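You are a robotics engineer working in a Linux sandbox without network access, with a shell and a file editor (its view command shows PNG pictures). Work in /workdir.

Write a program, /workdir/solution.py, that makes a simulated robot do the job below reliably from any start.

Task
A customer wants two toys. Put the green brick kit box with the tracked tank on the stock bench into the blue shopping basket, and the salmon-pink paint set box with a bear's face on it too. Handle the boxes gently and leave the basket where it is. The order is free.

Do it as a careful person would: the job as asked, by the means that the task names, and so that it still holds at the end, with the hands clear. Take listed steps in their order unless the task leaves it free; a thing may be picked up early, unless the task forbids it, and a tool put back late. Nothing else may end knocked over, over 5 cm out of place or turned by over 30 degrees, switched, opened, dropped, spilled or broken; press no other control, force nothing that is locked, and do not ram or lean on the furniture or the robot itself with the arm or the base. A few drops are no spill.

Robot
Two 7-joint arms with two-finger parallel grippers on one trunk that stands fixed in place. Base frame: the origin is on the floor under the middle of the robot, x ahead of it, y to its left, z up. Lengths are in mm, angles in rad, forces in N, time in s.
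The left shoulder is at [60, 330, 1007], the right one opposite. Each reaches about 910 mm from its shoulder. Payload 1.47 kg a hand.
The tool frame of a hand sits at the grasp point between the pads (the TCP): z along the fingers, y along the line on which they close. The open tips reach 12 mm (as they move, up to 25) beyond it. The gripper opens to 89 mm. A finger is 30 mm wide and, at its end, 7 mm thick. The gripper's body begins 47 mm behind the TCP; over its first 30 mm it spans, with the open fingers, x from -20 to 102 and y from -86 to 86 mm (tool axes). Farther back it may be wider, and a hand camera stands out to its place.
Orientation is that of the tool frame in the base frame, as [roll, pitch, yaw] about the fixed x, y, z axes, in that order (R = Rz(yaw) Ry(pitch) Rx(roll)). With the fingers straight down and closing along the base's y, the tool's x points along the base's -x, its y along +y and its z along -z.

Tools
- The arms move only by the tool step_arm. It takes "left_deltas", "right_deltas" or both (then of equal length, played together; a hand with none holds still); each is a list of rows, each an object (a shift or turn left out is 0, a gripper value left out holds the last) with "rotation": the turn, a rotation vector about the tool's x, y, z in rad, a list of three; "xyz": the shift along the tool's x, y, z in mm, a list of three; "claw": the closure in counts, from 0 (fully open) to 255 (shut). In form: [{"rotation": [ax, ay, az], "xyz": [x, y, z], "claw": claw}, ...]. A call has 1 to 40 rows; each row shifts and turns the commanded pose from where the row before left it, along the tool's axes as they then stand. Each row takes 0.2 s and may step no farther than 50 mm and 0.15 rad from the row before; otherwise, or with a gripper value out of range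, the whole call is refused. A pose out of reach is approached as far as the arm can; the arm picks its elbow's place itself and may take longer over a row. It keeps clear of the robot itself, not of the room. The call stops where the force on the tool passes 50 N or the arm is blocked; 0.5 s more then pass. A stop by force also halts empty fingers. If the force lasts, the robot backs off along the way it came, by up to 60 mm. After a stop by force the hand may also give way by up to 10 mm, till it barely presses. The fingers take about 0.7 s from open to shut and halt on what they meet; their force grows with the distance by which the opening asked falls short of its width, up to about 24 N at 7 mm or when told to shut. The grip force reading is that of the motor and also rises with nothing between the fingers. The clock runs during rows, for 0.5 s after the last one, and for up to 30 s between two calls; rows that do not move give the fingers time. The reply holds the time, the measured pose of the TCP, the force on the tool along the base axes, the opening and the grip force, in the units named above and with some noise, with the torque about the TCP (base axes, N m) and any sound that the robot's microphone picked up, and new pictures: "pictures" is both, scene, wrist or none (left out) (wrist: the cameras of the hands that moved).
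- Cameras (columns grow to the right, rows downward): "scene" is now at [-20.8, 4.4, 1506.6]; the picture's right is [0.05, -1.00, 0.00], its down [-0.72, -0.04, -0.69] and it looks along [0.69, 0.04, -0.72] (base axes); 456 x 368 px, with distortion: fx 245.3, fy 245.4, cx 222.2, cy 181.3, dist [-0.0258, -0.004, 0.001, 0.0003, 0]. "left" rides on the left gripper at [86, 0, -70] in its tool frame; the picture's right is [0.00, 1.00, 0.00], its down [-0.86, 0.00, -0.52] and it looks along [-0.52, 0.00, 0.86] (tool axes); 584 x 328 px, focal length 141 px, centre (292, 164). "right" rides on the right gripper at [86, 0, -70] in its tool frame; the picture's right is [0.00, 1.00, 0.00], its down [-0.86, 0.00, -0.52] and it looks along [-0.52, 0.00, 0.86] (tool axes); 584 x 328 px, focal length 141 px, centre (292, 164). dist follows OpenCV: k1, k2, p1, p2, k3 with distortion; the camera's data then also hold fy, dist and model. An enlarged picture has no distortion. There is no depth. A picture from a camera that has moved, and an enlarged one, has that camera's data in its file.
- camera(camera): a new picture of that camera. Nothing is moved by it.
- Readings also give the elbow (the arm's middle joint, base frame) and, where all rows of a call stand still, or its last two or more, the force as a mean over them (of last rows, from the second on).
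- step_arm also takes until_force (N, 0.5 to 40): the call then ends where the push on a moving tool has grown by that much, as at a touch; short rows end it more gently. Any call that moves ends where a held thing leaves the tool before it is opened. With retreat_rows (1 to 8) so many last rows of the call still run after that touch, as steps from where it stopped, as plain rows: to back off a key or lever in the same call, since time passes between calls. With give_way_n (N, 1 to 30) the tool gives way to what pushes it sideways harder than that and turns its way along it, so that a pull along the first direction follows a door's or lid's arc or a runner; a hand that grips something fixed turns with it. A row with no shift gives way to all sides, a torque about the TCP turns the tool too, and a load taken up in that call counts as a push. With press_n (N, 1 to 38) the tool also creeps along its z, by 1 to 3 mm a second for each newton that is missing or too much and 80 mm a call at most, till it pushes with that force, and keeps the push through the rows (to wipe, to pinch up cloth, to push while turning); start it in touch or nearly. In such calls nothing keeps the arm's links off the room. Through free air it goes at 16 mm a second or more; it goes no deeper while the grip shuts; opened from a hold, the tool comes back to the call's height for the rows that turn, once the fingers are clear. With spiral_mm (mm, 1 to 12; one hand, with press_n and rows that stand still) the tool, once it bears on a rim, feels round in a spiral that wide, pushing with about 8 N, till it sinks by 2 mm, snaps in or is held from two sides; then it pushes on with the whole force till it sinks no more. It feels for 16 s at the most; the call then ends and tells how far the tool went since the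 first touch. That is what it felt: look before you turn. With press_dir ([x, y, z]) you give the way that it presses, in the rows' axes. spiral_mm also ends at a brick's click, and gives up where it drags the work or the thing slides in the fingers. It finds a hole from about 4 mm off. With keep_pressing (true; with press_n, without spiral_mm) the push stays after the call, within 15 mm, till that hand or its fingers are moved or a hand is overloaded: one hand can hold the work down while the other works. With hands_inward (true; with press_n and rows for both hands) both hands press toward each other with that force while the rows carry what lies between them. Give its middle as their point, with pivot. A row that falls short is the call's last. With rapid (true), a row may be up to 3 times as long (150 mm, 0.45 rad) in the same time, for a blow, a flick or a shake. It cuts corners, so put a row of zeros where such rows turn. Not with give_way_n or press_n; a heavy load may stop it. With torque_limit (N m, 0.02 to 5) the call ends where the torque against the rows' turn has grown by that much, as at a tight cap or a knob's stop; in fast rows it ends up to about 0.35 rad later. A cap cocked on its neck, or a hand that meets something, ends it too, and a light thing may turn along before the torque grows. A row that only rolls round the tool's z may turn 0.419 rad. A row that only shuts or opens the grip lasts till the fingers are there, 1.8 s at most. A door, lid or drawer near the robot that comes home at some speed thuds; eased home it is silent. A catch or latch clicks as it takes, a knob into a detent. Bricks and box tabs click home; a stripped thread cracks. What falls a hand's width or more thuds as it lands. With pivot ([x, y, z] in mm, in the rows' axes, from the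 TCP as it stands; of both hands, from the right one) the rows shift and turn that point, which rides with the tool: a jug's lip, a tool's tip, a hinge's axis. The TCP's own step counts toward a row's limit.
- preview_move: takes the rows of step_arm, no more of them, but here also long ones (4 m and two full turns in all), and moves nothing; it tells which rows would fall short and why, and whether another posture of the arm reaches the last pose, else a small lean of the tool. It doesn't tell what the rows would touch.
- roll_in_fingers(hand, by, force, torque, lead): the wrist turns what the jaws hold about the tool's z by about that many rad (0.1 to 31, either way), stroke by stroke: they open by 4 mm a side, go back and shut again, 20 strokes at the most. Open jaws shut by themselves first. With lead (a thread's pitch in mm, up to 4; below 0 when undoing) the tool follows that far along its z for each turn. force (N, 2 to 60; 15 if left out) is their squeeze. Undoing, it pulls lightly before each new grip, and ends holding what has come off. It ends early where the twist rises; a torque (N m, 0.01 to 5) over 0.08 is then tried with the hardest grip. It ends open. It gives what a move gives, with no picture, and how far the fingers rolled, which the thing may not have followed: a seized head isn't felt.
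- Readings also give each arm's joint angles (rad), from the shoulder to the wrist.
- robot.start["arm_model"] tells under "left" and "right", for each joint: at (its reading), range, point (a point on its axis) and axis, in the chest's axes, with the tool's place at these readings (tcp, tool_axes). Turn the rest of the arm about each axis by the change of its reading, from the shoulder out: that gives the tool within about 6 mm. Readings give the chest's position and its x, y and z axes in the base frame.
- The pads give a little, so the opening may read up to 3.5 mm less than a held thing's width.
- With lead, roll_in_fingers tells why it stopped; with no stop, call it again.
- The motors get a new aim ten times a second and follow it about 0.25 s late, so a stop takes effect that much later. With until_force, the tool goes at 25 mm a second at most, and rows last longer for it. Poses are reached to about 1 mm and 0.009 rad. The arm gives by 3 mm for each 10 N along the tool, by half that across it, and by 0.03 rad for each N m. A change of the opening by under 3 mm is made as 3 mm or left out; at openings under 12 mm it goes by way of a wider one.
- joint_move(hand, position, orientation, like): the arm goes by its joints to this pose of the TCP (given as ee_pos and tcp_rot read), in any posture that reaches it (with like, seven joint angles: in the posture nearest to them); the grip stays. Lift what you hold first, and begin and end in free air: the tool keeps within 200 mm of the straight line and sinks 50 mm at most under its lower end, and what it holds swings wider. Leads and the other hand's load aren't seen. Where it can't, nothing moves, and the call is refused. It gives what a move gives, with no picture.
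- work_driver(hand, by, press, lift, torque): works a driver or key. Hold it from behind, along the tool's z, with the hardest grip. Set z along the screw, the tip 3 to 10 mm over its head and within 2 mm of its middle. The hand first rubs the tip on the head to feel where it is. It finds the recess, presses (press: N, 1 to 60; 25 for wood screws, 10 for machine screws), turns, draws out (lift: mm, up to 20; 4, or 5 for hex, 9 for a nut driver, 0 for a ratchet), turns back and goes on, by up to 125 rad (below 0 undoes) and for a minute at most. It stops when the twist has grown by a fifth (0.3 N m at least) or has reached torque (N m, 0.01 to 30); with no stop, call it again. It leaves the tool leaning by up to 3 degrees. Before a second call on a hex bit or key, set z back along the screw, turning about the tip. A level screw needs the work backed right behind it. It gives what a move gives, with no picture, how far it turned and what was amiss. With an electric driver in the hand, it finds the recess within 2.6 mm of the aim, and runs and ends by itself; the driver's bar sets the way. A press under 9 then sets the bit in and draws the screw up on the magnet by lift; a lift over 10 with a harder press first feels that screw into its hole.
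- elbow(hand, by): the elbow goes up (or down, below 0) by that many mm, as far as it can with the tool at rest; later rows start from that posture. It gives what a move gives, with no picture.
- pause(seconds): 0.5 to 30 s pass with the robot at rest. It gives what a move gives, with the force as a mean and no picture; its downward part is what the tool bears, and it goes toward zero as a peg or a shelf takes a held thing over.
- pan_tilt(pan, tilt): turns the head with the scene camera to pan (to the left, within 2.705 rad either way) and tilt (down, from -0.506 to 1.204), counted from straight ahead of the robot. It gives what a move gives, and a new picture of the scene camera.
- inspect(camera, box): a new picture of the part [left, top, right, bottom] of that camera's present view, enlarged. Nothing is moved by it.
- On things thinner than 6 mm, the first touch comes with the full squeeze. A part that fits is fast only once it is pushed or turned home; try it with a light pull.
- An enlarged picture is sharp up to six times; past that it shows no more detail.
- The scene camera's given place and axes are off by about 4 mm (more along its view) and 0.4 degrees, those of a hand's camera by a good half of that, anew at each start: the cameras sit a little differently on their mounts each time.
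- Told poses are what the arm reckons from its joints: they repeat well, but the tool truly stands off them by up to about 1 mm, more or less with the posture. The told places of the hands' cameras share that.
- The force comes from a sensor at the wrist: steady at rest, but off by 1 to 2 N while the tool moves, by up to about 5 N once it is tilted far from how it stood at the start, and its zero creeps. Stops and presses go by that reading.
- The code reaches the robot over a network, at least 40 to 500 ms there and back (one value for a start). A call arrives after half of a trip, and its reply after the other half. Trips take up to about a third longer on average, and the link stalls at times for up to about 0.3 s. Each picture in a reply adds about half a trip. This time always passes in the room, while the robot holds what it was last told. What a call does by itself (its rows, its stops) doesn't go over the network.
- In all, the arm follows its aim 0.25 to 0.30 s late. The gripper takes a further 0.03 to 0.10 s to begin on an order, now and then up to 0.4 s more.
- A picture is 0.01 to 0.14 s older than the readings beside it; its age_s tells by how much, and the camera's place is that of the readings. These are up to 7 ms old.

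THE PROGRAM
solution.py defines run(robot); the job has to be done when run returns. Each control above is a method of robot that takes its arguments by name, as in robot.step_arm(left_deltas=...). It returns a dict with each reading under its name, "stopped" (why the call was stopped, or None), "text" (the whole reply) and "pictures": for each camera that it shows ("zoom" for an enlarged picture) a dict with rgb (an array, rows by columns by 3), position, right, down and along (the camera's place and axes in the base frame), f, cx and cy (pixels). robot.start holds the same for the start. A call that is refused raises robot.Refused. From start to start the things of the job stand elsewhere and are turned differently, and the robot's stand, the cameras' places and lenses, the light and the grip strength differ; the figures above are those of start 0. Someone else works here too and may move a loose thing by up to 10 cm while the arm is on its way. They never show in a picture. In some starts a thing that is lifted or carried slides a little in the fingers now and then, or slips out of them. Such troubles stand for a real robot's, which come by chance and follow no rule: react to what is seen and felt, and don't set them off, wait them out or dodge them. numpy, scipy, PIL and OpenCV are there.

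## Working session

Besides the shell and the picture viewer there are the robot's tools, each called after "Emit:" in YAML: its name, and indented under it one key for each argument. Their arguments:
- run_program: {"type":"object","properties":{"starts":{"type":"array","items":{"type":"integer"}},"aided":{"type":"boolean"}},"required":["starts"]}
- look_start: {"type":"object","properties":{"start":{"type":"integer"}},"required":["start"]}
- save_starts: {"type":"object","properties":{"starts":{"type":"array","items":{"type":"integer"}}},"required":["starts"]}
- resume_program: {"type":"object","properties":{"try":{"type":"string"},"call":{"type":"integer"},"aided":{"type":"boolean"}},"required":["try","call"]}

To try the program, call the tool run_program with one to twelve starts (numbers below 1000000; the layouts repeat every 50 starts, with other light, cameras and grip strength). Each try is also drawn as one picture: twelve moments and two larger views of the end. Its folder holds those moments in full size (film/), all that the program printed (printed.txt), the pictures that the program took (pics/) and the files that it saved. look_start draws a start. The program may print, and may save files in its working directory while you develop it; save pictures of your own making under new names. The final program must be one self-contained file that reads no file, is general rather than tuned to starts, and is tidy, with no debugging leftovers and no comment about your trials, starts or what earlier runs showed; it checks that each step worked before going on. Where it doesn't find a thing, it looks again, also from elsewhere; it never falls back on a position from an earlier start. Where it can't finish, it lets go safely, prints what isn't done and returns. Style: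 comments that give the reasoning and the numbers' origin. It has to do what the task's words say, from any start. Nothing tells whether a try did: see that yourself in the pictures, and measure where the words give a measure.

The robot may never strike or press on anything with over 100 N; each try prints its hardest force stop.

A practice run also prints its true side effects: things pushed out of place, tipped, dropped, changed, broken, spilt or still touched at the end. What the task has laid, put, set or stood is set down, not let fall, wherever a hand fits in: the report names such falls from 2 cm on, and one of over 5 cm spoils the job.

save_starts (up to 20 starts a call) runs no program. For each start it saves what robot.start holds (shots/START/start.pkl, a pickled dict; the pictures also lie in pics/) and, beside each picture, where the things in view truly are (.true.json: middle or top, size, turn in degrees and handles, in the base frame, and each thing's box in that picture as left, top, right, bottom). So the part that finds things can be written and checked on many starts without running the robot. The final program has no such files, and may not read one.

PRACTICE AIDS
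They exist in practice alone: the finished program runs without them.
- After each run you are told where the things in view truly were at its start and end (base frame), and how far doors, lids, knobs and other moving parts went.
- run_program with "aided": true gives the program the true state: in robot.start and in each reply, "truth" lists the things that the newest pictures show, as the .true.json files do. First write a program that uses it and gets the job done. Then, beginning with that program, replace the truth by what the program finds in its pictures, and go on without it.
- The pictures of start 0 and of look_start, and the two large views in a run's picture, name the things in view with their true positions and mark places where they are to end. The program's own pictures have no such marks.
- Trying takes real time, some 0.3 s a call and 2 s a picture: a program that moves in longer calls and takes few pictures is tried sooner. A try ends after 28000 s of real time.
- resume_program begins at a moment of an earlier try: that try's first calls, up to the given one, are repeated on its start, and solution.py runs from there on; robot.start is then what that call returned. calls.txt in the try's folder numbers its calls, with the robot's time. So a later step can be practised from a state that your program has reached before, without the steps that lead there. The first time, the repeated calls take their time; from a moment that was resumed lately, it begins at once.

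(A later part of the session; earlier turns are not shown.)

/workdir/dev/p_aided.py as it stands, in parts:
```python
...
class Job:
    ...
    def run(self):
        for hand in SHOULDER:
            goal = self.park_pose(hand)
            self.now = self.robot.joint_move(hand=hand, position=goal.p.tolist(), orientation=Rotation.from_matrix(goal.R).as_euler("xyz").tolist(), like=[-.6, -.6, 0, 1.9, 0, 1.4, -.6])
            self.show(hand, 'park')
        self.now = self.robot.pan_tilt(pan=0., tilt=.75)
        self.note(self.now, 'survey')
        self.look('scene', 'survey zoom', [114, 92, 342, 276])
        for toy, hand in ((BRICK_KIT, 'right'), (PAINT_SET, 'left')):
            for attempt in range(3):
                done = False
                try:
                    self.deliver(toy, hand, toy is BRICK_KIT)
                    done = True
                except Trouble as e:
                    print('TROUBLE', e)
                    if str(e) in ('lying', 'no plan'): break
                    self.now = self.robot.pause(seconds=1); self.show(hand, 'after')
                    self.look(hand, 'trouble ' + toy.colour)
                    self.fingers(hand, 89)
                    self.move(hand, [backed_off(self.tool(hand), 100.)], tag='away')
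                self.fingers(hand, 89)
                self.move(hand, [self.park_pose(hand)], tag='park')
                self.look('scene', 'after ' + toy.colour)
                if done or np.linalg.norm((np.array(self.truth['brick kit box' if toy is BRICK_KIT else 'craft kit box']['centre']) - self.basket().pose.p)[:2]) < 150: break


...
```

```bash
cd /workdir; cat dev/p_geom.py dev/p_plan.py dev/p_aided.py > solution.py; sed -i 's/for attempt in range(3)/for attempt in range(5)/' solution.py dev/p_aided.py; cat >> solution.py <<'EOF'
    print('\n' * 3 + ' ' * 3000)
EOF
```

```text
(no output)
```

Emit:
run_program:
  starts: [2,3,4,5,6,8,9,10,11,12,13,14]
  aided: true

```text
start 2: the program ran to its end; ended at 117 s after 56 calls; force stops 0; side effects: none; picture: runs/007_start2/film.png
truly, at the start (base frame, mm): brick kit box middle [729.0, -336.0, 900.0], turned -150.0 degrees; shopping basket middle [650.0, -50.0, 908.0], turned 0.0 degrees; craft kit box middle [629.0, 210.0, 905.0], turned 104.0 degrees; left basket handle middle [484.0, -50.0, 1021.0], turned to -0.0 degrees (shut 0.0, open 97.0)
truly, at the end (base frame, mm): brick kit box middle [656.0, -100.0, 903.0], turned 180.0 degrees; shopping basket middle [650.0, -50.0, 908.0], turned 0.0 degrees; craft kit box middle [604.0, 2.0, 908.0], turned 180.0 degrees
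truly, parts that move: left basket handle turns from 0 (shut) to 97 (open) degrees: -0 at the start, -0 to -0 on the way, -0 at the end; right basket handle turns from 0 (shut) to 97 (open) degrees: -0 at the start, -0 to -0 on the way, -0 at the end; top bench drawer unit drawer slides from 0 (shut) to 475 (open) mm: 0 at the start, 0 to 0 on the way, 0 at the end; second bench drawer unit drawer slides from 0 (shut) to 475 (open) mm: 0 at the start, 0 to 0 on the way, 0 at the end

start 3: the program ran to its end; ended at 105 s after 56 calls; force stops 0; side effects: none; picture: runs/007_start3/film.png
truly, at the start (base frame, mm): brick kit box middle [482.0, -221.0, 900.0], turned 180.0 degrees; shopping basket middle [739.0, 139.0, 908.0], turned 77.0 degrees; craft kit box middle [473.0, 292.0, 905.0], turned 81.0 degrees
truly, at the end (base frame, mm): brick kit box middle [750.0, 114.0, 904.0], turned -117.0 degrees; shopping basket middle [738.0, 139.0, 908.0], turned 77.0 degrees; craft kit box middle [684.0, 232.0, 1069.0], turned -13.0 degrees
truly, parts that move: left basket handle turns from 0 (shut) to 97 (open) degrees: -0 at the start, -0 to -0 on the way, -0 at the end; right basket handle turns from 0 (shut) to 97 (open) degrees: -0 at the start, -0 to -0 on the way, -0 at the end; top bench drawer unit drawer slides from 0 (shut) to 475 (open) mm: 0 at the start, 0 to 0 on the way, 0 at the end

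start 4: the program ran to its end; ended at 111 s after 56 calls; force stops 0; side effects: none; picture: runs/007_start4/film.png
truly, at the start (base frame, mm): brick kit box middle [685.0, -273.0, 900.0], turned 158.0 degrees; shopping basket middle [799.0, 26.0, 908.0], turned 5.0 degrees; craft kit box middle [698.0, 399.0, 905.0], turned -14.0 degrees; left basket handle middle [634.0, 10.0, 1021.0], turned to -0.0 degrees (shut 0.0, open 97.0)
truly, at the end (base frame, mm): brick kit box middle [797.0, -22.0, 903.0], turned -176.0 degrees; shopping basket middle [799.0, 26.0, 908.0], turned 5.0 degrees; craft kit box middle [736.0, 71.0, 908.0], turned 5.0 degrees
truly, parts that move: left basket handle turns from 0 (shut) to 97 (open) degrees: -0 at the start, -0 to -0 on the way, -0 at the end; right basket handle turns from 0 (shut) to 97 (open) degrees: -0 at the start, -0 to -0 on the way, -0 at the end; top bench drawer unit drawer slides from 0 (shut) to 475 (open) mm: 0 at the start, 0 to 0 on the way, 0 at the end

start 5: the program ran to its end; ended at 104 s after 56 calls; force stops 0; side effects: none; picture: runs/007_start5/film.png
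truly, at the start (base frame, mm): brick kit box middle [375.0, -364.0, 900.0], turned -174.0 degrees; shopping basket middle [570.0, -4.0, 908.0], turned -6.0 degrees; craft kit box middle [668.0, 330.0, 905.0], turned 19.0 degrees; left basket handle middle [405.0, 13.0, 1021.0], turned to -0.0 degrees (shut 0.0, open 97.0); right basket handle middle [735.0, -21.0, 1021.0], turned to -0.0 degrees (shut 0.0, open 97.0)
truly, at the end (base frame, mm): brick kit box middle [559.0, -53.0, 903.0], turned 174.0 degrees; shopping basket middle [570.0, -4.0, 908.0], turned -6.0 degrees; craft kit box middle [545.0, 51.0, 908.0], turned -6.0 degrees
truly, parts that move: left basket handle turns from 0 (shut) to 97 (open) degrees: -0 at the start, -0 to -0 on the way, -0 at the end; right basket handle turns from 0 (shut) to 97 (open) degrees: -0 at the start, -0 to -0 on the way, -0 at the end; top bench drawer unit drawer slides from 0 (shut) to 475 (open) mm: 0 at the start, 0 to 0 on the way, 0 at the end

start 6: the program ran to its end; ended at 114 s after 56 calls; force stops 0; side effects: none; picture: runs/007_start6/film.png
truly, at the start (base frame, mm): brick kit box middle [575.0, -329.0, 900.0], turned 3.0 degrees; shopping basket middle [717.0, -45.0, 908.0], turned 178.0 degrees; craft kit box middle [596.0, 220.0, 905.0], turned -115.0 degrees; right basket handle middle [551.0, -40.0, 1021.0], turned to -0.0 degrees (shut 0.0, open 97.0)
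truly, at the end (base frame, mm): brick kit box middle [709.0, -93.0, 903.0], turned -2.0 degrees; shopping basket middle [717.0, -45.0, 908.0], turned 178.0 degrees; craft kit box middle [660.0, 11.0, 908.0], turned 178.0 degrees
truly, parts that move: right basket handle turns from 0 (shut) to 97 (open) degrees: -0 at the start, -0 to -0 on the way, -0 at the end; left basket handle turns from 0 (shut) to 97 (open) degrees: -0 at the start, -0 to -0 on the way, -0 at the end; top bench drawer unit drawer slides from 0 (shut) to 475 (open) mm: 0 at the start, 0 to 0 on the way, 0 at the end; second bench drawer unit drawer slides from 0 (shut) to 475 (open) mm: 0 at the start, 0 to 0 on the way, 0 at the end

start 8: the program ran to its end; ended at 109 s after 56 calls; force stops 0; side effects: none; picture: runs/007_start8/film.png
truly, at the start (base frame, mm): brick kit box middle [480.0, -346.0, 900.0], turned 25.0 degrees; shopping basket middle [650.0, -50.0, 908.0], turned 0.0 degrees; craft kit box middle [604.0, 418.0, 905.0], turned -30.0 degrees; left basket handle middle [484.0, -50.0, 1021.0], turned to -0.0 degrees (shut 0.0, open 97.0)
truly, at the end (base frame, mm): brick kit box middle [655.0, -99.0, 903.0], turned 0.0 degrees; shopping basket middle [650.0, -50.0, 908.0], turned 0.0 degrees; craft kit box middle [607.0, 2.0, 908.0], turned 0.0 degrees
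truly, parts that move: left basket handle turns from 0 (shut) to 97 (open) degrees: -0 at the start, -0 to -0 on the way, -0 at the end; right basket handle turns from 0 (shut) to 97 (open) degrees: -0 at the start, -0 to -0 on the way, -0 at the end; top bench drawer unit drawer slides from 0 (shut) to 475 (open) mm: 0 at the start, 0 to 0 on the way, 0 at the end

start 9: the program ran to its end; ended at 130 s after 75 calls; force stops 0; side effects: none; picture: runs/007_start9/film.png
truly, at the start (base frame, mm): brick kit box middle [816.0, -257.0, 900.0], turned 3.0 degrees; shopping basket middle [680.0, -10.0, 908.0], turned -5.0 degrees; craft kit box middle [620.0, 247.0, 905.0], turned 146.0 degrees; left basket handle middle [515.0, 3.0, 1021.0], turned to -0.0 degrees (shut 0.0, open 97.0)
truly, at the end (base frame, mm): brick kit box middle [681.0, -59.0, 903.0], turned -5.0 degrees; shopping basket middle [680.0, -10.0, 908.0], turned -5.0 degrees; craft kit box middle [653.0, 35.0, 908.0], turned 178.0 degrees
truly, parts that move: left basket handle turns from 0 (shut) to 97 (open) degrees: -0 at the start, -0 to -0 on the way, -0 at the end; right basket handle turns from 0 (shut) to 97 (open) degrees: -0 at the start, -0 to -0 on the way, -0 at the end; top bench drawer unit drawer slides from 0 (shut) to 475 (open) mm: 0 at the start, 0 to 0 on the way, 0 at the end

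start 10: the program ran to its end; ended at 112 s after 56 calls; force stops 0; side effects: none; picture: runs/007_start10/film.png
truly, at the start (base frame, mm): brick kit box middle [734.0, -266.0, 900.0], turned -159.0 degrees; shopping basket middle [650.0, 0.0, 908.0], turned 0.0 degrees; craft kit box middle [713.0, 294.0, 905.0], turned 80.0 degrees; left basket handle middle [484.0, 0.0, 1021.0], turned to -0.0 degrees (shut 0.0, open 97.0)
truly, at the end (base frame, mm): brick kit box middle [646.0, -49.0, 903.0], turned 180.0 degrees; shopping basket middle [650.0, 0.0, 908.0], turned 0.0 degrees; craft kit box middle [634.0, 50.0, 908.0], turned 0.0 degrees
truly, parts that move: left basket handle turns from 0 (shut) to 97 (open) degrees: -0 at the start, -0 to -0 on the way, -0 at the end; right basket handle turns from 0 (shut) to 97 (open) degrees: -0 at the start, -0 to -0 on the way, -0 at the end; top bench drawer unit drawer slides from 0 (shut) to 475 (open) mm: 0 at the start, 0 to 0 on the way, 0 at the end

start 11: the program ran to its end; ended at 324 s after 157 calls; force stops 0; side effects: none; picture: runs/007_start11/film.png
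truly, at the start (base frame, mm): brick kit box middle [603.0, -379.0, 900.0], turned -17.0 degrees; shopping basket middle [607.0, -17.0, 908.0], turned 175.0 degrees; craft kit box middle [412.0, 287.0, 905.0], turned -74.0 degrees; right basket handle middle [442.0, -2.0, 1021.0], turned to -0.0 degrees (shut 0.0, open 97.0)
truly, at the end (base frame, mm): brick kit box middle [606.0, -68.0, 903.0], turned -5.0 degrees; shopping basket middle [607.0, -17.0, 908.0], turned 175.0 degrees; craft kit box middle [572.0, 24.0, 908.0], turned -1.0 degrees
truly, parts that move: right basket handle turns from 0 (shut) to 97 (open) degrees: -0 at the start, -0 to -0 on the way, -0 at the end; left basket handle turns from 0 (shut) to 97 (open) degrees: -0 at the start, -0 to -0 on the way, -0 at the end; top bench drawer unit drawer slides from 0 (shut) to 475 (open) mm: 0 at the start, 0 to 0 on the way, 0 at the end

start 12: the program ran to its end; ended at 100 s after 56 calls; force stops 0; side effects: none; picture: runs/007_start12/film.png
truly, at the start (base frame, mm): brick kit box middle [401.0, -437.0, 900.0], turned -8.0 degrees; shopping basket middle [559.0, -58.0, 908.0], turned 4.0 degrees; craft kit box middle [441.0, 206.0, 905.0], turned -141.0 degrees; left basket handle middle [394.0, -71.0, 1021.0], turned to -0.0 degrees (shut 0.0, open 97.0); right basket handle middle [724.0, -46.0, 1021.0], turned to -0.0 degrees (shut 0.0, open 97.0)
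truly, at the end (base frame, mm): brick kit box middle [567.0, -107.0, 903.0], turned 4.0 degrees; shopping basket middle [559.0, -58.0, 908.0], turned 4.0 degrees; craft kit box middle [495.0, -9.0, 908.0], turned -176.0 degrees
truly, parts that move: left basket handle turns from 0 (shut) to 97 (open) degrees: -0 at the start, -0 to -0 on the way, -0 at the end; right basket handle turns from 0 (shut) to 97 (open) degrees: -0 at the start, -0 to -0 on the way, -0 at the end; top bench drawer unit drawer slides from 0 (shut) to 475 (open) mm: 0 at the start, 0 to 0 on the way, 0 at the end

start 13: the program ran to its end; ended at 98 s after 56 calls; force stops 0; side effects: none; picture: runs/007_start13/film.png
truly, at the start (base frame, mm): brick kit box middle [723.0, -333.0, 900.0], turned 20.0 degrees; shopping basket middle [665.0, -54.0, 908.0], turned -8.0 degrees; craft kit box middle [784.0, 198.0, 905.0], turned 12.0 degrees; left basket handle middle [501.0, -30.0, 1021.0], turned to -0.0 degrees (shut 0.0, open 97.0)
truly, at the end (base frame, mm): brick kit box middle [658.0, -103.0, 903.0], turned -8.0 degrees; shopping basket middle [665.0, -54.0, 908.0], turned -8.0 degrees; craft kit box middle [614.0, 7.0, 908.0], turned -8.0 degrees
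truly, parts that move: left basket handle turns from 0 (shut) to 97 (open) degrees: -0 at the start, -0 to -0 on the way, -0 at the end; right basket handle turns from 0 (shut) to 97 (open) degrees: -0 at the start, -0 to -0 on the way, -0 at the end; top bench drawer unit drawer slides from 0 (shut) to 475 (open) mm: 0 at the start, 0 to 0 on the way, 0 at the end

start 14: the program ran to its end; ended at 96 s after 56 calls; force stops 0; side effects: none; picture: runs/007_start14/film.png
truly, at the start (base frame, mm): brick kit box middle [772.0, -294.0, 900.0], turned -169.0 degrees; shopping basket middle [772.0, 111.0, 908.0], turned -83.0 degrees; craft kit box middle [489.0, 284.0, 905.0], turned -26.0 degrees; sticky hand toy middle [505.0, -470.0, 814.0], turned -90.0 degrees
truly, at the end (base frame, mm): brick kit box middle [784.0, 97.0, 903.0], turned -106.0 degrees; shopping basket middle [771.0, 111.0, 908.0], turned -83.0 degrees; craft kit box middle [716.0, 245.0, 1042.0], turned 26.0 degrees
truly, parts that move: right basket handle turns from 0 (shut) to 97 (open) degrees: -0 at the start, -0 to -0 on the way, -0 at the end; left basket handle turns from 0 (shut) to 97 (open) degrees: -0 at the start, -0 to -0 on the way, -0 at the end; top bench drawer unit drawer slides from 0 (shut) to 475 (open) mm: 0 at the start, 0 to 0 on the way, 0 at the end
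```

```bash
cd /workdir; grep -E "PLAN|TROUBLE|height left|ERR|short|sound" runs/007_start*/printed.txt | grep -v "\[\]$" | cut -c10-170; for s in 3 14; do echo == $s; sed -n '/PLAN paint/,$p' runs/007_start$s/printed.txt| sed -e "s/('shopp[^)]*)//; s/: the force on the tool changed.*/ FORCE/"  | cut -c1-210; done
```

```text
start10/printed.txt:PLAN brick kit box 2.8 tilt 28.0 [ -0.   0. 181.] askew 0.0 [[0.0, 10.0], [0.0, 10.0]] [ -6. -49.   0.]
start10/printed.txt:   height left -3.1949032244388036
start10/printed.txt:PLAN paint set box 3.3 tilt 28.0 [ -0.   0. 191.] askew 0.0 [[0.0, 20.0], [0.0, 10.0]] [-15.  52.   0.]
start10/printed.txt:  70.0 hover      [675.2, 275.0, 1164.5] F [0.4, -0.1, 0.1] T [0.01, 0.05, 0.01] w 88.9 0.1 q [0.2, 0.8, 0.7, 0.3, -1.1, 2.0, 1.5]  ['left ha
start10/printed.txt:   ERR 74.73080892531577
start10/printed.txt:   height left -2.094903224438781
start11/printed.txt:PLAN brick kit box 2.4 tilt 28.0 [ -0.   0. 181.] askew 0.0 [[0.0, 0.0], [0.0, 10.0]] [-6. 49.  0.]
start11/printed.txt:TROUBLE up
start11/printed.txt:PLAN brick kit box 2.4 tilt 28.0 [ -0.   0. 181.] askew 0.0 [[0.0, 0.0], [0.0, 10.0]] [-6. 49.  0.]
start11/printed.txt:TROUBLE over
start11/printed.txt:PLAN brick kit box 2.4 tilt 28.0 [ -0.   0. 181.] askew 0.0 [[0.0, 0.0], [0.0, 10.0]] [-6. 49.  0.]
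start11/printed.txt:TROUBLE up
start11/printed.txt:PLAN brick kit box 2.4 tilt 28.0 [ -0.   0. 181.] askew 0.0 [[0.0, 0.0], [0.0, 10.0]] [-6. 49.  0.]
start11/printed.txt:   height left 20.305096775561196
start11/printed.txt:PLAN paint set box 1.2 tilt 15.0 [ -0.   0. 185.] askew 0.0 [[0.0, 0.0], [0.0, 10.0]] [ 59. -52.   0.]
start11/printed.txt:TROUBLE up
start11/printed.txt:PLAN paint set box 1.2 tilt 15.0 [ -0.   0. 185.] askew 0.0 [[0.0, 0.0], [0.0, 10.0]] [ 59. -52.   0.]
start11/printed.txt:TROUBLE up
start11/printed.txt:PLAN paint set box 1.2 tilt 15.0 [ -0.   0. 185.] askew 0.0 [[0.0, 0.0], [0.0, 10.0]] [ 59. -52.   0.]
start11/printed.txt:   height left 145.27340597966372
start11/printed.txt:TROUBLE lost down
start12/printed.txt:PLAN brick kit box 2.0 tilt 15.0 [ -0.   0. 175.] askew 0.0 [[0.0, 0.0], [0.0, 10.0]] [  6. -49.   0.]
start12/printed.txt:   height left -3.026594020336347
start12/printed.txt:PLAN paint set box 1.2 tilt 15.0 [ -0.   0. 185.] askew 0.0 [[0.0, 0.0], [0.0, 10.0]] [-59.  52.   0.]
start12/printed.txt:   height left -2.12659402033637
start13/printed.txt:PLAN brick kit box 2.7 tilt 28.0 [ -0.   0. 181.] askew 0.0 [[0.0, 10.0], [0.0, 10.0]] [  0. -49.   0.]
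start13/printed.txt:   height left -2.994903224438758
start13/printed.txt:PLAN paint set box 2.4 tilt 28.0 [ -0.   0. 191.] askew 0.0 [[0.0, 20.0], [0.0, 10.0]] [-59.  52.   0.]
start13/printed.txt:   height left -2.7949032244388263
start14/printed.txt:PLAN brick kit box 9.1 tilt 53.0 [-50.   0. 197.] askew 0.0 [[0.0, 0.0], [0.0, 20.0]] [17. 11.  0.]
start14/printed.txt:   height left -3.7114628373301457
start14/printed.txt:PLAN paint set box 4.7 tilt 28.0 [-43.   0. 191.] askew 0.0 [[0.0, 0.0], [0.0, 10.0]] [-18.   0.   0.]
start14/printed.txt:   height left 191.3050967755612
start2/printed.txt:PLAN brick kit box 3.0 tilt 28.0 [ -0.   0. 181.] askew 0.0 [[0.0, 10.0], [0.0, 10.0]] [  6. -49.   0.]
start2/printed.txt:   height left 6.605096775561151
start2/printed.txt:PLAN paint set box 2.6 tilt 28.0 [ -0.   0. 191.] askew -0.0 [[0.0, 10.0], [0.0, 10.0]] [-44.  52.   0.]
start2/printed.txt:   height left -3.094903224438781
start3/printed.txt:PLAN brick kit box 6.0 tilt 38.0 [-25.   0. 187.] askew -0.0 [[0.0, 0.0], [0.0, 20.0]] [-10. -19.   0.]
start3/printed.txt:   height left 27.702142049305735
start3/printed.txt:   ERR 3.7536648758246947
start3/printed.txt:PLAN paint set box 2.9 tilt 28.0 [-43.   0. 191.] askew 0.0 [[0.0, 0.0], [0.0, 10.0]] [20. -0.  0.]
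start3/printed.txt:   height left 207.7050967755613
start4/printed.txt:PLAN brick kit box 4.3 tilt 38.0 [ -0.   0. 187.] askew 0.0 [[0.0, 0.0], [0.0, 20.0]] [ -6. -49.   0.]
start4/printed.txt:   height left -2.6978579506942424
start4/printed.txt:PLAN paint set box 2.2 tilt 38.0 [-14.   0. 197.] askew 0.0 [[0.0, 0.0], [0.0, 10.0]] [-59.  52.   0.]
start4/printed.txt:   height left -2.5978579506943333
start5/printed.txt:PLAN brick kit box 2.4 tilt 15.0 [ -0.   0. 175.] askew 0.0 [[0.0, 0.0], [0.0, 10.0]] [ -6. -49.   0.]
start5/printed.txt:   height left -1.9265940203363243
start5/printed.txt:PLAN paint set box 1.4 tilt 28.0 [ -0.   0. 191.] askew 0.0 [[0.0, 10.0], [0.0, 0.0]] [-30.  52.   0.]
start5/printed.txt:   height left -3.2949032244388263
start6/printed.txt:PLAN brick kit box 2.9 tilt 28.0 [-25.   0. 181.] askew 0.0 [[0.0, 0.0], [0.0, 10.0]] [ 6. 49.  0.]
start6/printed.txt:   height left -1.894903224438849
start6/printed.txt:   ERR 3.3271609519228535
start6/printed.txt:PLAN paint set box 3.3 tilt 15.0 [-14.   0. 185.] askew 0.0 [[0.0, 10.0], [0.0, 20.0]] [ 59. -52.   0.]
start6/printed.txt:   height left -2.3265940203364153
start8/printed.txt:PLAN brick kit box 2.4 tilt 28.0 [ -0.   0. 181.] askew 0.0 [[0.0, 0.0], [0.0, 10.0]] [  6. -49.   0.]
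start8/printed.txt:   height left -3.394903224438849
start8/printed.txt:PLAN paint set box 1.5 tilt 28.0 [ -0.   0. 191.] askew 0.0 [[0.0, 0.0], [0.0, 10.0]] [-44.  52.   0.]
start8/printed.txt:   height left -2.894903224438849
start9/printed.txt:PLAN brick kit box 7.1 tilt 38.0 [-25.   0. 187.] askew 0.0 [[0.0, 10.0], [0.0, 10.0]] [  6. -49.   0.]
start9/printed.txt:TROUBLE up
start9/printed.txt:PLAN brick kit box 6.8 tilt 38.0 [-25.   0. 187.] askew 0.0 [[0.0, 10.0], [0.0, 10.0]] [  6. -49.   0.]
start9/printed.txt:   height left 3.702142049305735
start9/printed.txt:PLAN paint set box 1.4 tilt 28.0 [ -0.   0. 191.] askew -0.0 [[0.0, 0.0], [0.0, 10.0]] [-44.  52.   0.]
start9/printed.txt:   height left 46.905096775561105
start9/printed.txt:TROUBLE lost down
== 3
PLAN paint set box 2.9 tilt 28.0 [-43.   0. 191.] askew 0.0 [[0.0, 0.0], [0.0, 10.0]] [20. -0.  0.]
  70.1 hover      [462.2, 222.9, 1097.8] F [1.1, -0.4, -0.1] T [0.04, 0.15, 0.07] w 88.9 0.0 q [-1.2, -0.8, 1.2, 1.8, 0.3, 1.5, 1.3]  []
        hover salmon [('brick', [748.0, 116.0, 903.0], -117.0, 0), , ('craft', [473.0, 292.0, 905.0], 81.0, 0)]
        hover salmon [('brick', [748.0, 116.0, 903.0], -117.0, 0), , ('craft', [473.0, 292.0, 905.0], 81.0, 0)]
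  72.2 fingers    [462.0, 223.8, 1098.1] F [1.1, -0.2, -0.1] T [0.02, 0.15, 0.08] w 78.0 0.1 q [-1.2, -0.8, 1.2, 1.8, 0.3, 1.5, 1.3]  []
  73.4 low        [464.4, 233.1, 1054.0] F [0.8, 0.0, 0.0] T [0.0, 0.1, 0.05] w 78.0 0.0 q [-1.2, -0.9, 1.2, 2.0, 0.3, 1.4, 1.3]  []
        low salmon [('brick', [748.0, 116.0, 903.0], -117.0, 0), , ('craft', [473.0, 292.0, 905.0], 81.0, 0)]
  77.2 grip       [465.8, 249.5, 991.4] F [0.9, 0.1, 0.0] T [-0.01, 0.1, 0.05] w 78.0 0.0 q [-1.2, -0.9, 1.3, 2.1, 0.4, 1.3, 1.3]  []
        astride salmon [('brick', [748.0, 116.0, 903.0], -117.0, 0), , ('craft', [473.0, 292.0, 905.0], 81.0, 0)]
  79.5 fingers    [466.1, 249.5, 991.6] F [1.1, 0.0, 0.0] T [0.01, 0.11, 0.04] w 52.5 21.3 q [-1.2, -0.9, 1.3, 2.1, 0.4, 1.3, 1.3]  []
        shut salmon [('brick', [748.0, 116.0, 903.0], -117.0, 0), , ('craft', [473.0, 292.0, 905.0], 81.0, 0)]
every row is in reach
  81.3 lift       [466.2, 249.7, 1007.2] F [0.7, -0.1, 0.2] T [0.01, 0.09, 0.02] w 53.3 4.7 q [-1.2, -0.9, 1.2, 2.1, 0.4, 1.3, 1.3]  []
  84.9 up         [466.1, 249.7, 1255.1] F [1.0, 0.1, -2.6] T [-0.07, 0.13, 0.05] w 52.5 21.1 q [-1.5, -0.6, 1.2, 1.3, 0.2, 1.9, 1.2]  []
        up salmon [('brick', [748.0, 116.0, 903.0], -117.0, 0), , ('craft', [471.0, 283.0, 1152.0], 81.0, 0)]
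  90.8 over       [674.3, 187.1, 1259.7] F [-0.2, 0.8, -2.8] T [-0.04, 0.04, -0.06] w 52.5 20.9 q [-0.8, 0.3, 1.2, 1.3, -0.3, 1.1, -0.1]  []
        over salmon [('brick', [748.0, 116.0, 903.0], -117.0, 0), , ('craft', [722.0, 169.0, 1164.0], -28.0, 10)]
        over salmon [('brick', [748.0, 116.0, 903.0], -117.0, 0), , ('craft', [722.0, 168.0, 1164.0], -28.0, 10)]
  95.0 down       [680.1, 186.4, 1204.9] F [0.0, 0.4, -2.3] T [-0.01, 0.11, -0.04] w 52.5 20.9 q [-0.8, 0.3, 1.3, 1.4, -0.3, 1.0, -0.1] stopped in row 3 (left hand) FORCE
   height left 207.7050967755613
        down salmon [('brick', [748.0, 116.0, 903.0], -117.0, 0), , ('craft', [724.0, 168.0, 1108.0], -28.0, 8)]
  96.6 fingers    [680.5, 186.4, 1204.6] F [-0.3, 1.2, 0.3] T [-0.06, 0.01, -0.02] w 65.3 0.3 q [-0.8, 0.3, 1.3, 1.4, -0.3, 1.0, -0.1]  []
  98.3 off        [663.1, 192.2, 1261.4] F [0.0, 0.6, 0.0] T [-0.06, -0.01, -0.05] w 64.7 0.0 q [-0.8, 0.3, 1.3, 1.3, -0.2, 1.1, -0.1]  []
  99.9 off        [632.4, 206.3, 1366.8] F [-0.1, 0.6, -0.1] T [-0.07, -0.02, -0.06] w 64.7 0.1 q [-0.3, 0.5, 1.1, 0.6, -0.5, 1.6, -0.1]  []
        off salmon [('brick', [750.0, 114.0, 904.0], -117.0, 2), , ('craft', [684.0, 232.0, 1069.0], -13.0, 55)]
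 101.4 fingers    [632.5, 206.4, 1366.4] F [0.0, 0.6, 0.0] T [-0.06, -0.01, -0.06] w 88.9 0.0 q [-0.3, 0.5, 1.1, 0.6, -0.5, 1.6, -0.1]  []
 104.6 park       [329.6, 519.8, 1270.8] F [0.0, 0.1, 0.2] T [-0.02, 0.03, -0.01] w 88.9 0.0 q [-1.2, -0.6, 0.2, 1.8, 0.5, 1.7, -0.9]  []
        after salmon [('brick', [750.0, 114.0, 904.0], -117.0, 2), , ('craft', [684.0, 232.0, 1069.0], -13.0, 55)]



                                                                                                                                                                                                                  
== 14
PLAN paint set box 4.7 tilt 28.0 [-43.   0. 191.] askew 0.0 [[0.0, 0.0], [0.0, 10.0]] [-18.   0.   0.]
  66.1 hover      [425.9, 314.2, 1097.5] F [-0.2, 0.2, -0.2] T [-0.07, 0.0, 0.04] w 88.8 0.1 q [-0.3, -0.7, 0.1, 2.4, 0.4, 1.1, -0.8]  []
        hover salmon [('brick', [785.0, 97.0, 903.0], -106.0, 0), , ('craft', [489.0, 284.0, 905.0], -26.0, 0)]
        hover salmon [('brick', [785.0, 97.0, 903.0], -106.0, 0), , ('craft', [489.0, 284.0, 905.0], -26.0, 0)]
  67.6 fingers    [425.8, 314.7, 1097.6] F [-0.1, 0.0, -0.2] T [-0.06, 0.02, 0.04] w 78.1 0.1 q [-0.3, -0.7, 0.1, 2.4, 0.4, 1.1, -0.8]  []
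  68.6 low        [436.5, 310.1, 1054.3] F [-0.3, 0.0, 0.3] T [-0.05, 0.02, 0.02] w 78.1 0.1 q [-0.3, -0.7, 0.2, 2.5, 0.5, 0.9, -0.8]  []
        low salmon [('brick', [785.0, 97.0, 903.0], -106.0, 0), , ('craft', [489.0, 284.0, 905.0], -26.0, 0)]
  72.0 grip       [449.9, 302.1, 991.1] F [-0.2, 0.0, 0.0] T [-0.06, 0.02, 0.03] w 78.1 0.0 q [-0.2, -0.6, 0.2, 2.7, 0.5, 0.7, -0.8]  []
        astride salmon [('brick', [785.0, 97.0, 903.0], -106.0, 0), , ('craft', [489.0, 284.0, 905.0], -26.0, 0)]
  74.1 fingers    [450.0, 302.5, 991.5] F [-0.1, 0.3, 0.0] T [-0.06, 0.01, 0.04] w 52.4 27.5 q [-0.2, -0.6, 0.2, 2.7, 0.5, 0.7, -0.8]  []
        shut salmon [('brick', [785.0, 97.0, 903.0], -106.0, 0), , ('craft', [489.0, 283.0, 905.0], -26.0, 0)]
every row is in reach
  75.5 lift       [449.9, 302.9, 1006.0] F [-0.2, 0.2, -2.5] T [-0.04, 0.11, 0.02] w 52.4 27.9 q [-0.2, -0.6, 0.2, 2.6, 0.5, 0.8, -0.8]  []
  78.9 up         [449.3, 302.5, 1255.8] F [-0.4, -0.1, -2.7] T [0.0, 0.06, 0.04] w 52.4 27.4 q [-0.3, -0.5, 0.1, 1.8, 0.3, 1.4, -0.6]  []
        up salmon [('brick', [785.0, 97.0, 903.0], -106.0, 0), , ('craft', [488.0, 284.0, 1170.0], -26.0, 1)]
  82.3 over       [699.6, 153.4, 1258.4] F [0.2, -0.1, -2.9] T [-0.02, 0.15, 0.05] w 52.4 27.7 q [-0.1, 0.3, 0.4, 1.1, -0.1, 1.1, -0.1]  []
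        over salmon [('brick', [785.0, 97.0, 903.0], -106.0, 0), , ('craft', [752.0, 134.0, 1181.0], -23.0, 10)]
        over salmon [('brick', [785.0, 97.0, 903.0], -106.0, 0), , ('craft', [752.0, 134.0, 1181.0], -23.0, 10)]
  86.8 down       [706.5, 152.9, 1188.5] F [-0.4, 0.1, -1.5] T [-0.05, 0.04, 0.06] w 52.4 27.5 q [-0.1, 0.3, 0.4, 1.4, -0.1, 0.9, -0.1] stopped in row 4 (left hand) FORCE
   height left 191.3050967755612
        down salmon [('brick', [785.0, 97.0, 903.0], -106.0, 0), , ('craft', [756.0, 133.0, 1108.0], -23.0, 7)]
  88.1 fingers    [706.6, 152.7, 1188.2] F [-0.2, -0.1, -0.1] T [-0.04, 0.02, 0.05] w 64.7 0.1 q [-0.1, 0.3, 0.4, 1.4, -0.1, 0.9, -0.1]  []
  89.6 off        [690.4, 158.2, 1244.8] F [0.3, 0.0, -0.4] T [-0.06, 0.05, 0.03] w 64.7 0.1 q [-0.1, 0.3, 0.4, 1.2, -0.1, 1.1, -0.1]  []
  91.1 off        [657.4, 171.4, 1349.9] F [0.1, -0.2, -0.2] T [-0.04, 0.05, 0.05] w 64.7 0.0 q [0.1, 0.5, 0.4, 0.4, -0.2, 1.6, -0.1]  []
        off salmon [('brick', [784.0, 97.0, 903.0], -106.0, 0), , ('craft', [716.0, 245.0, 1042.0], 26.0, 83)]
  92.5 fingers    [657.3, 171.2, 1349.4] F [-0.3, 0.0, -0.3] T [-0.07, 0.0, 0.04] w 88.8 0.1 q [0.1, 0.5, 0.4, 0.4, -0.2, 1.6, -0.1]  []
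  95.9 park       [332.2, 520.2, 1271.7] F [0.1, 0.1, -0.5] T [-0.06, 0.01, 0.01] w 88.8 0.1 q [-0.4, -0.6, -0.2, 1.8, 0.1, 1.6, -0.6]  []
        after salmon [('brick', [784.0, 97.0, 903.0], -106.0, 0), , ('craft', [716.0, 245.0, 1042.0], 26.0, 83)]



                                                                                                                                                                                                                  
```

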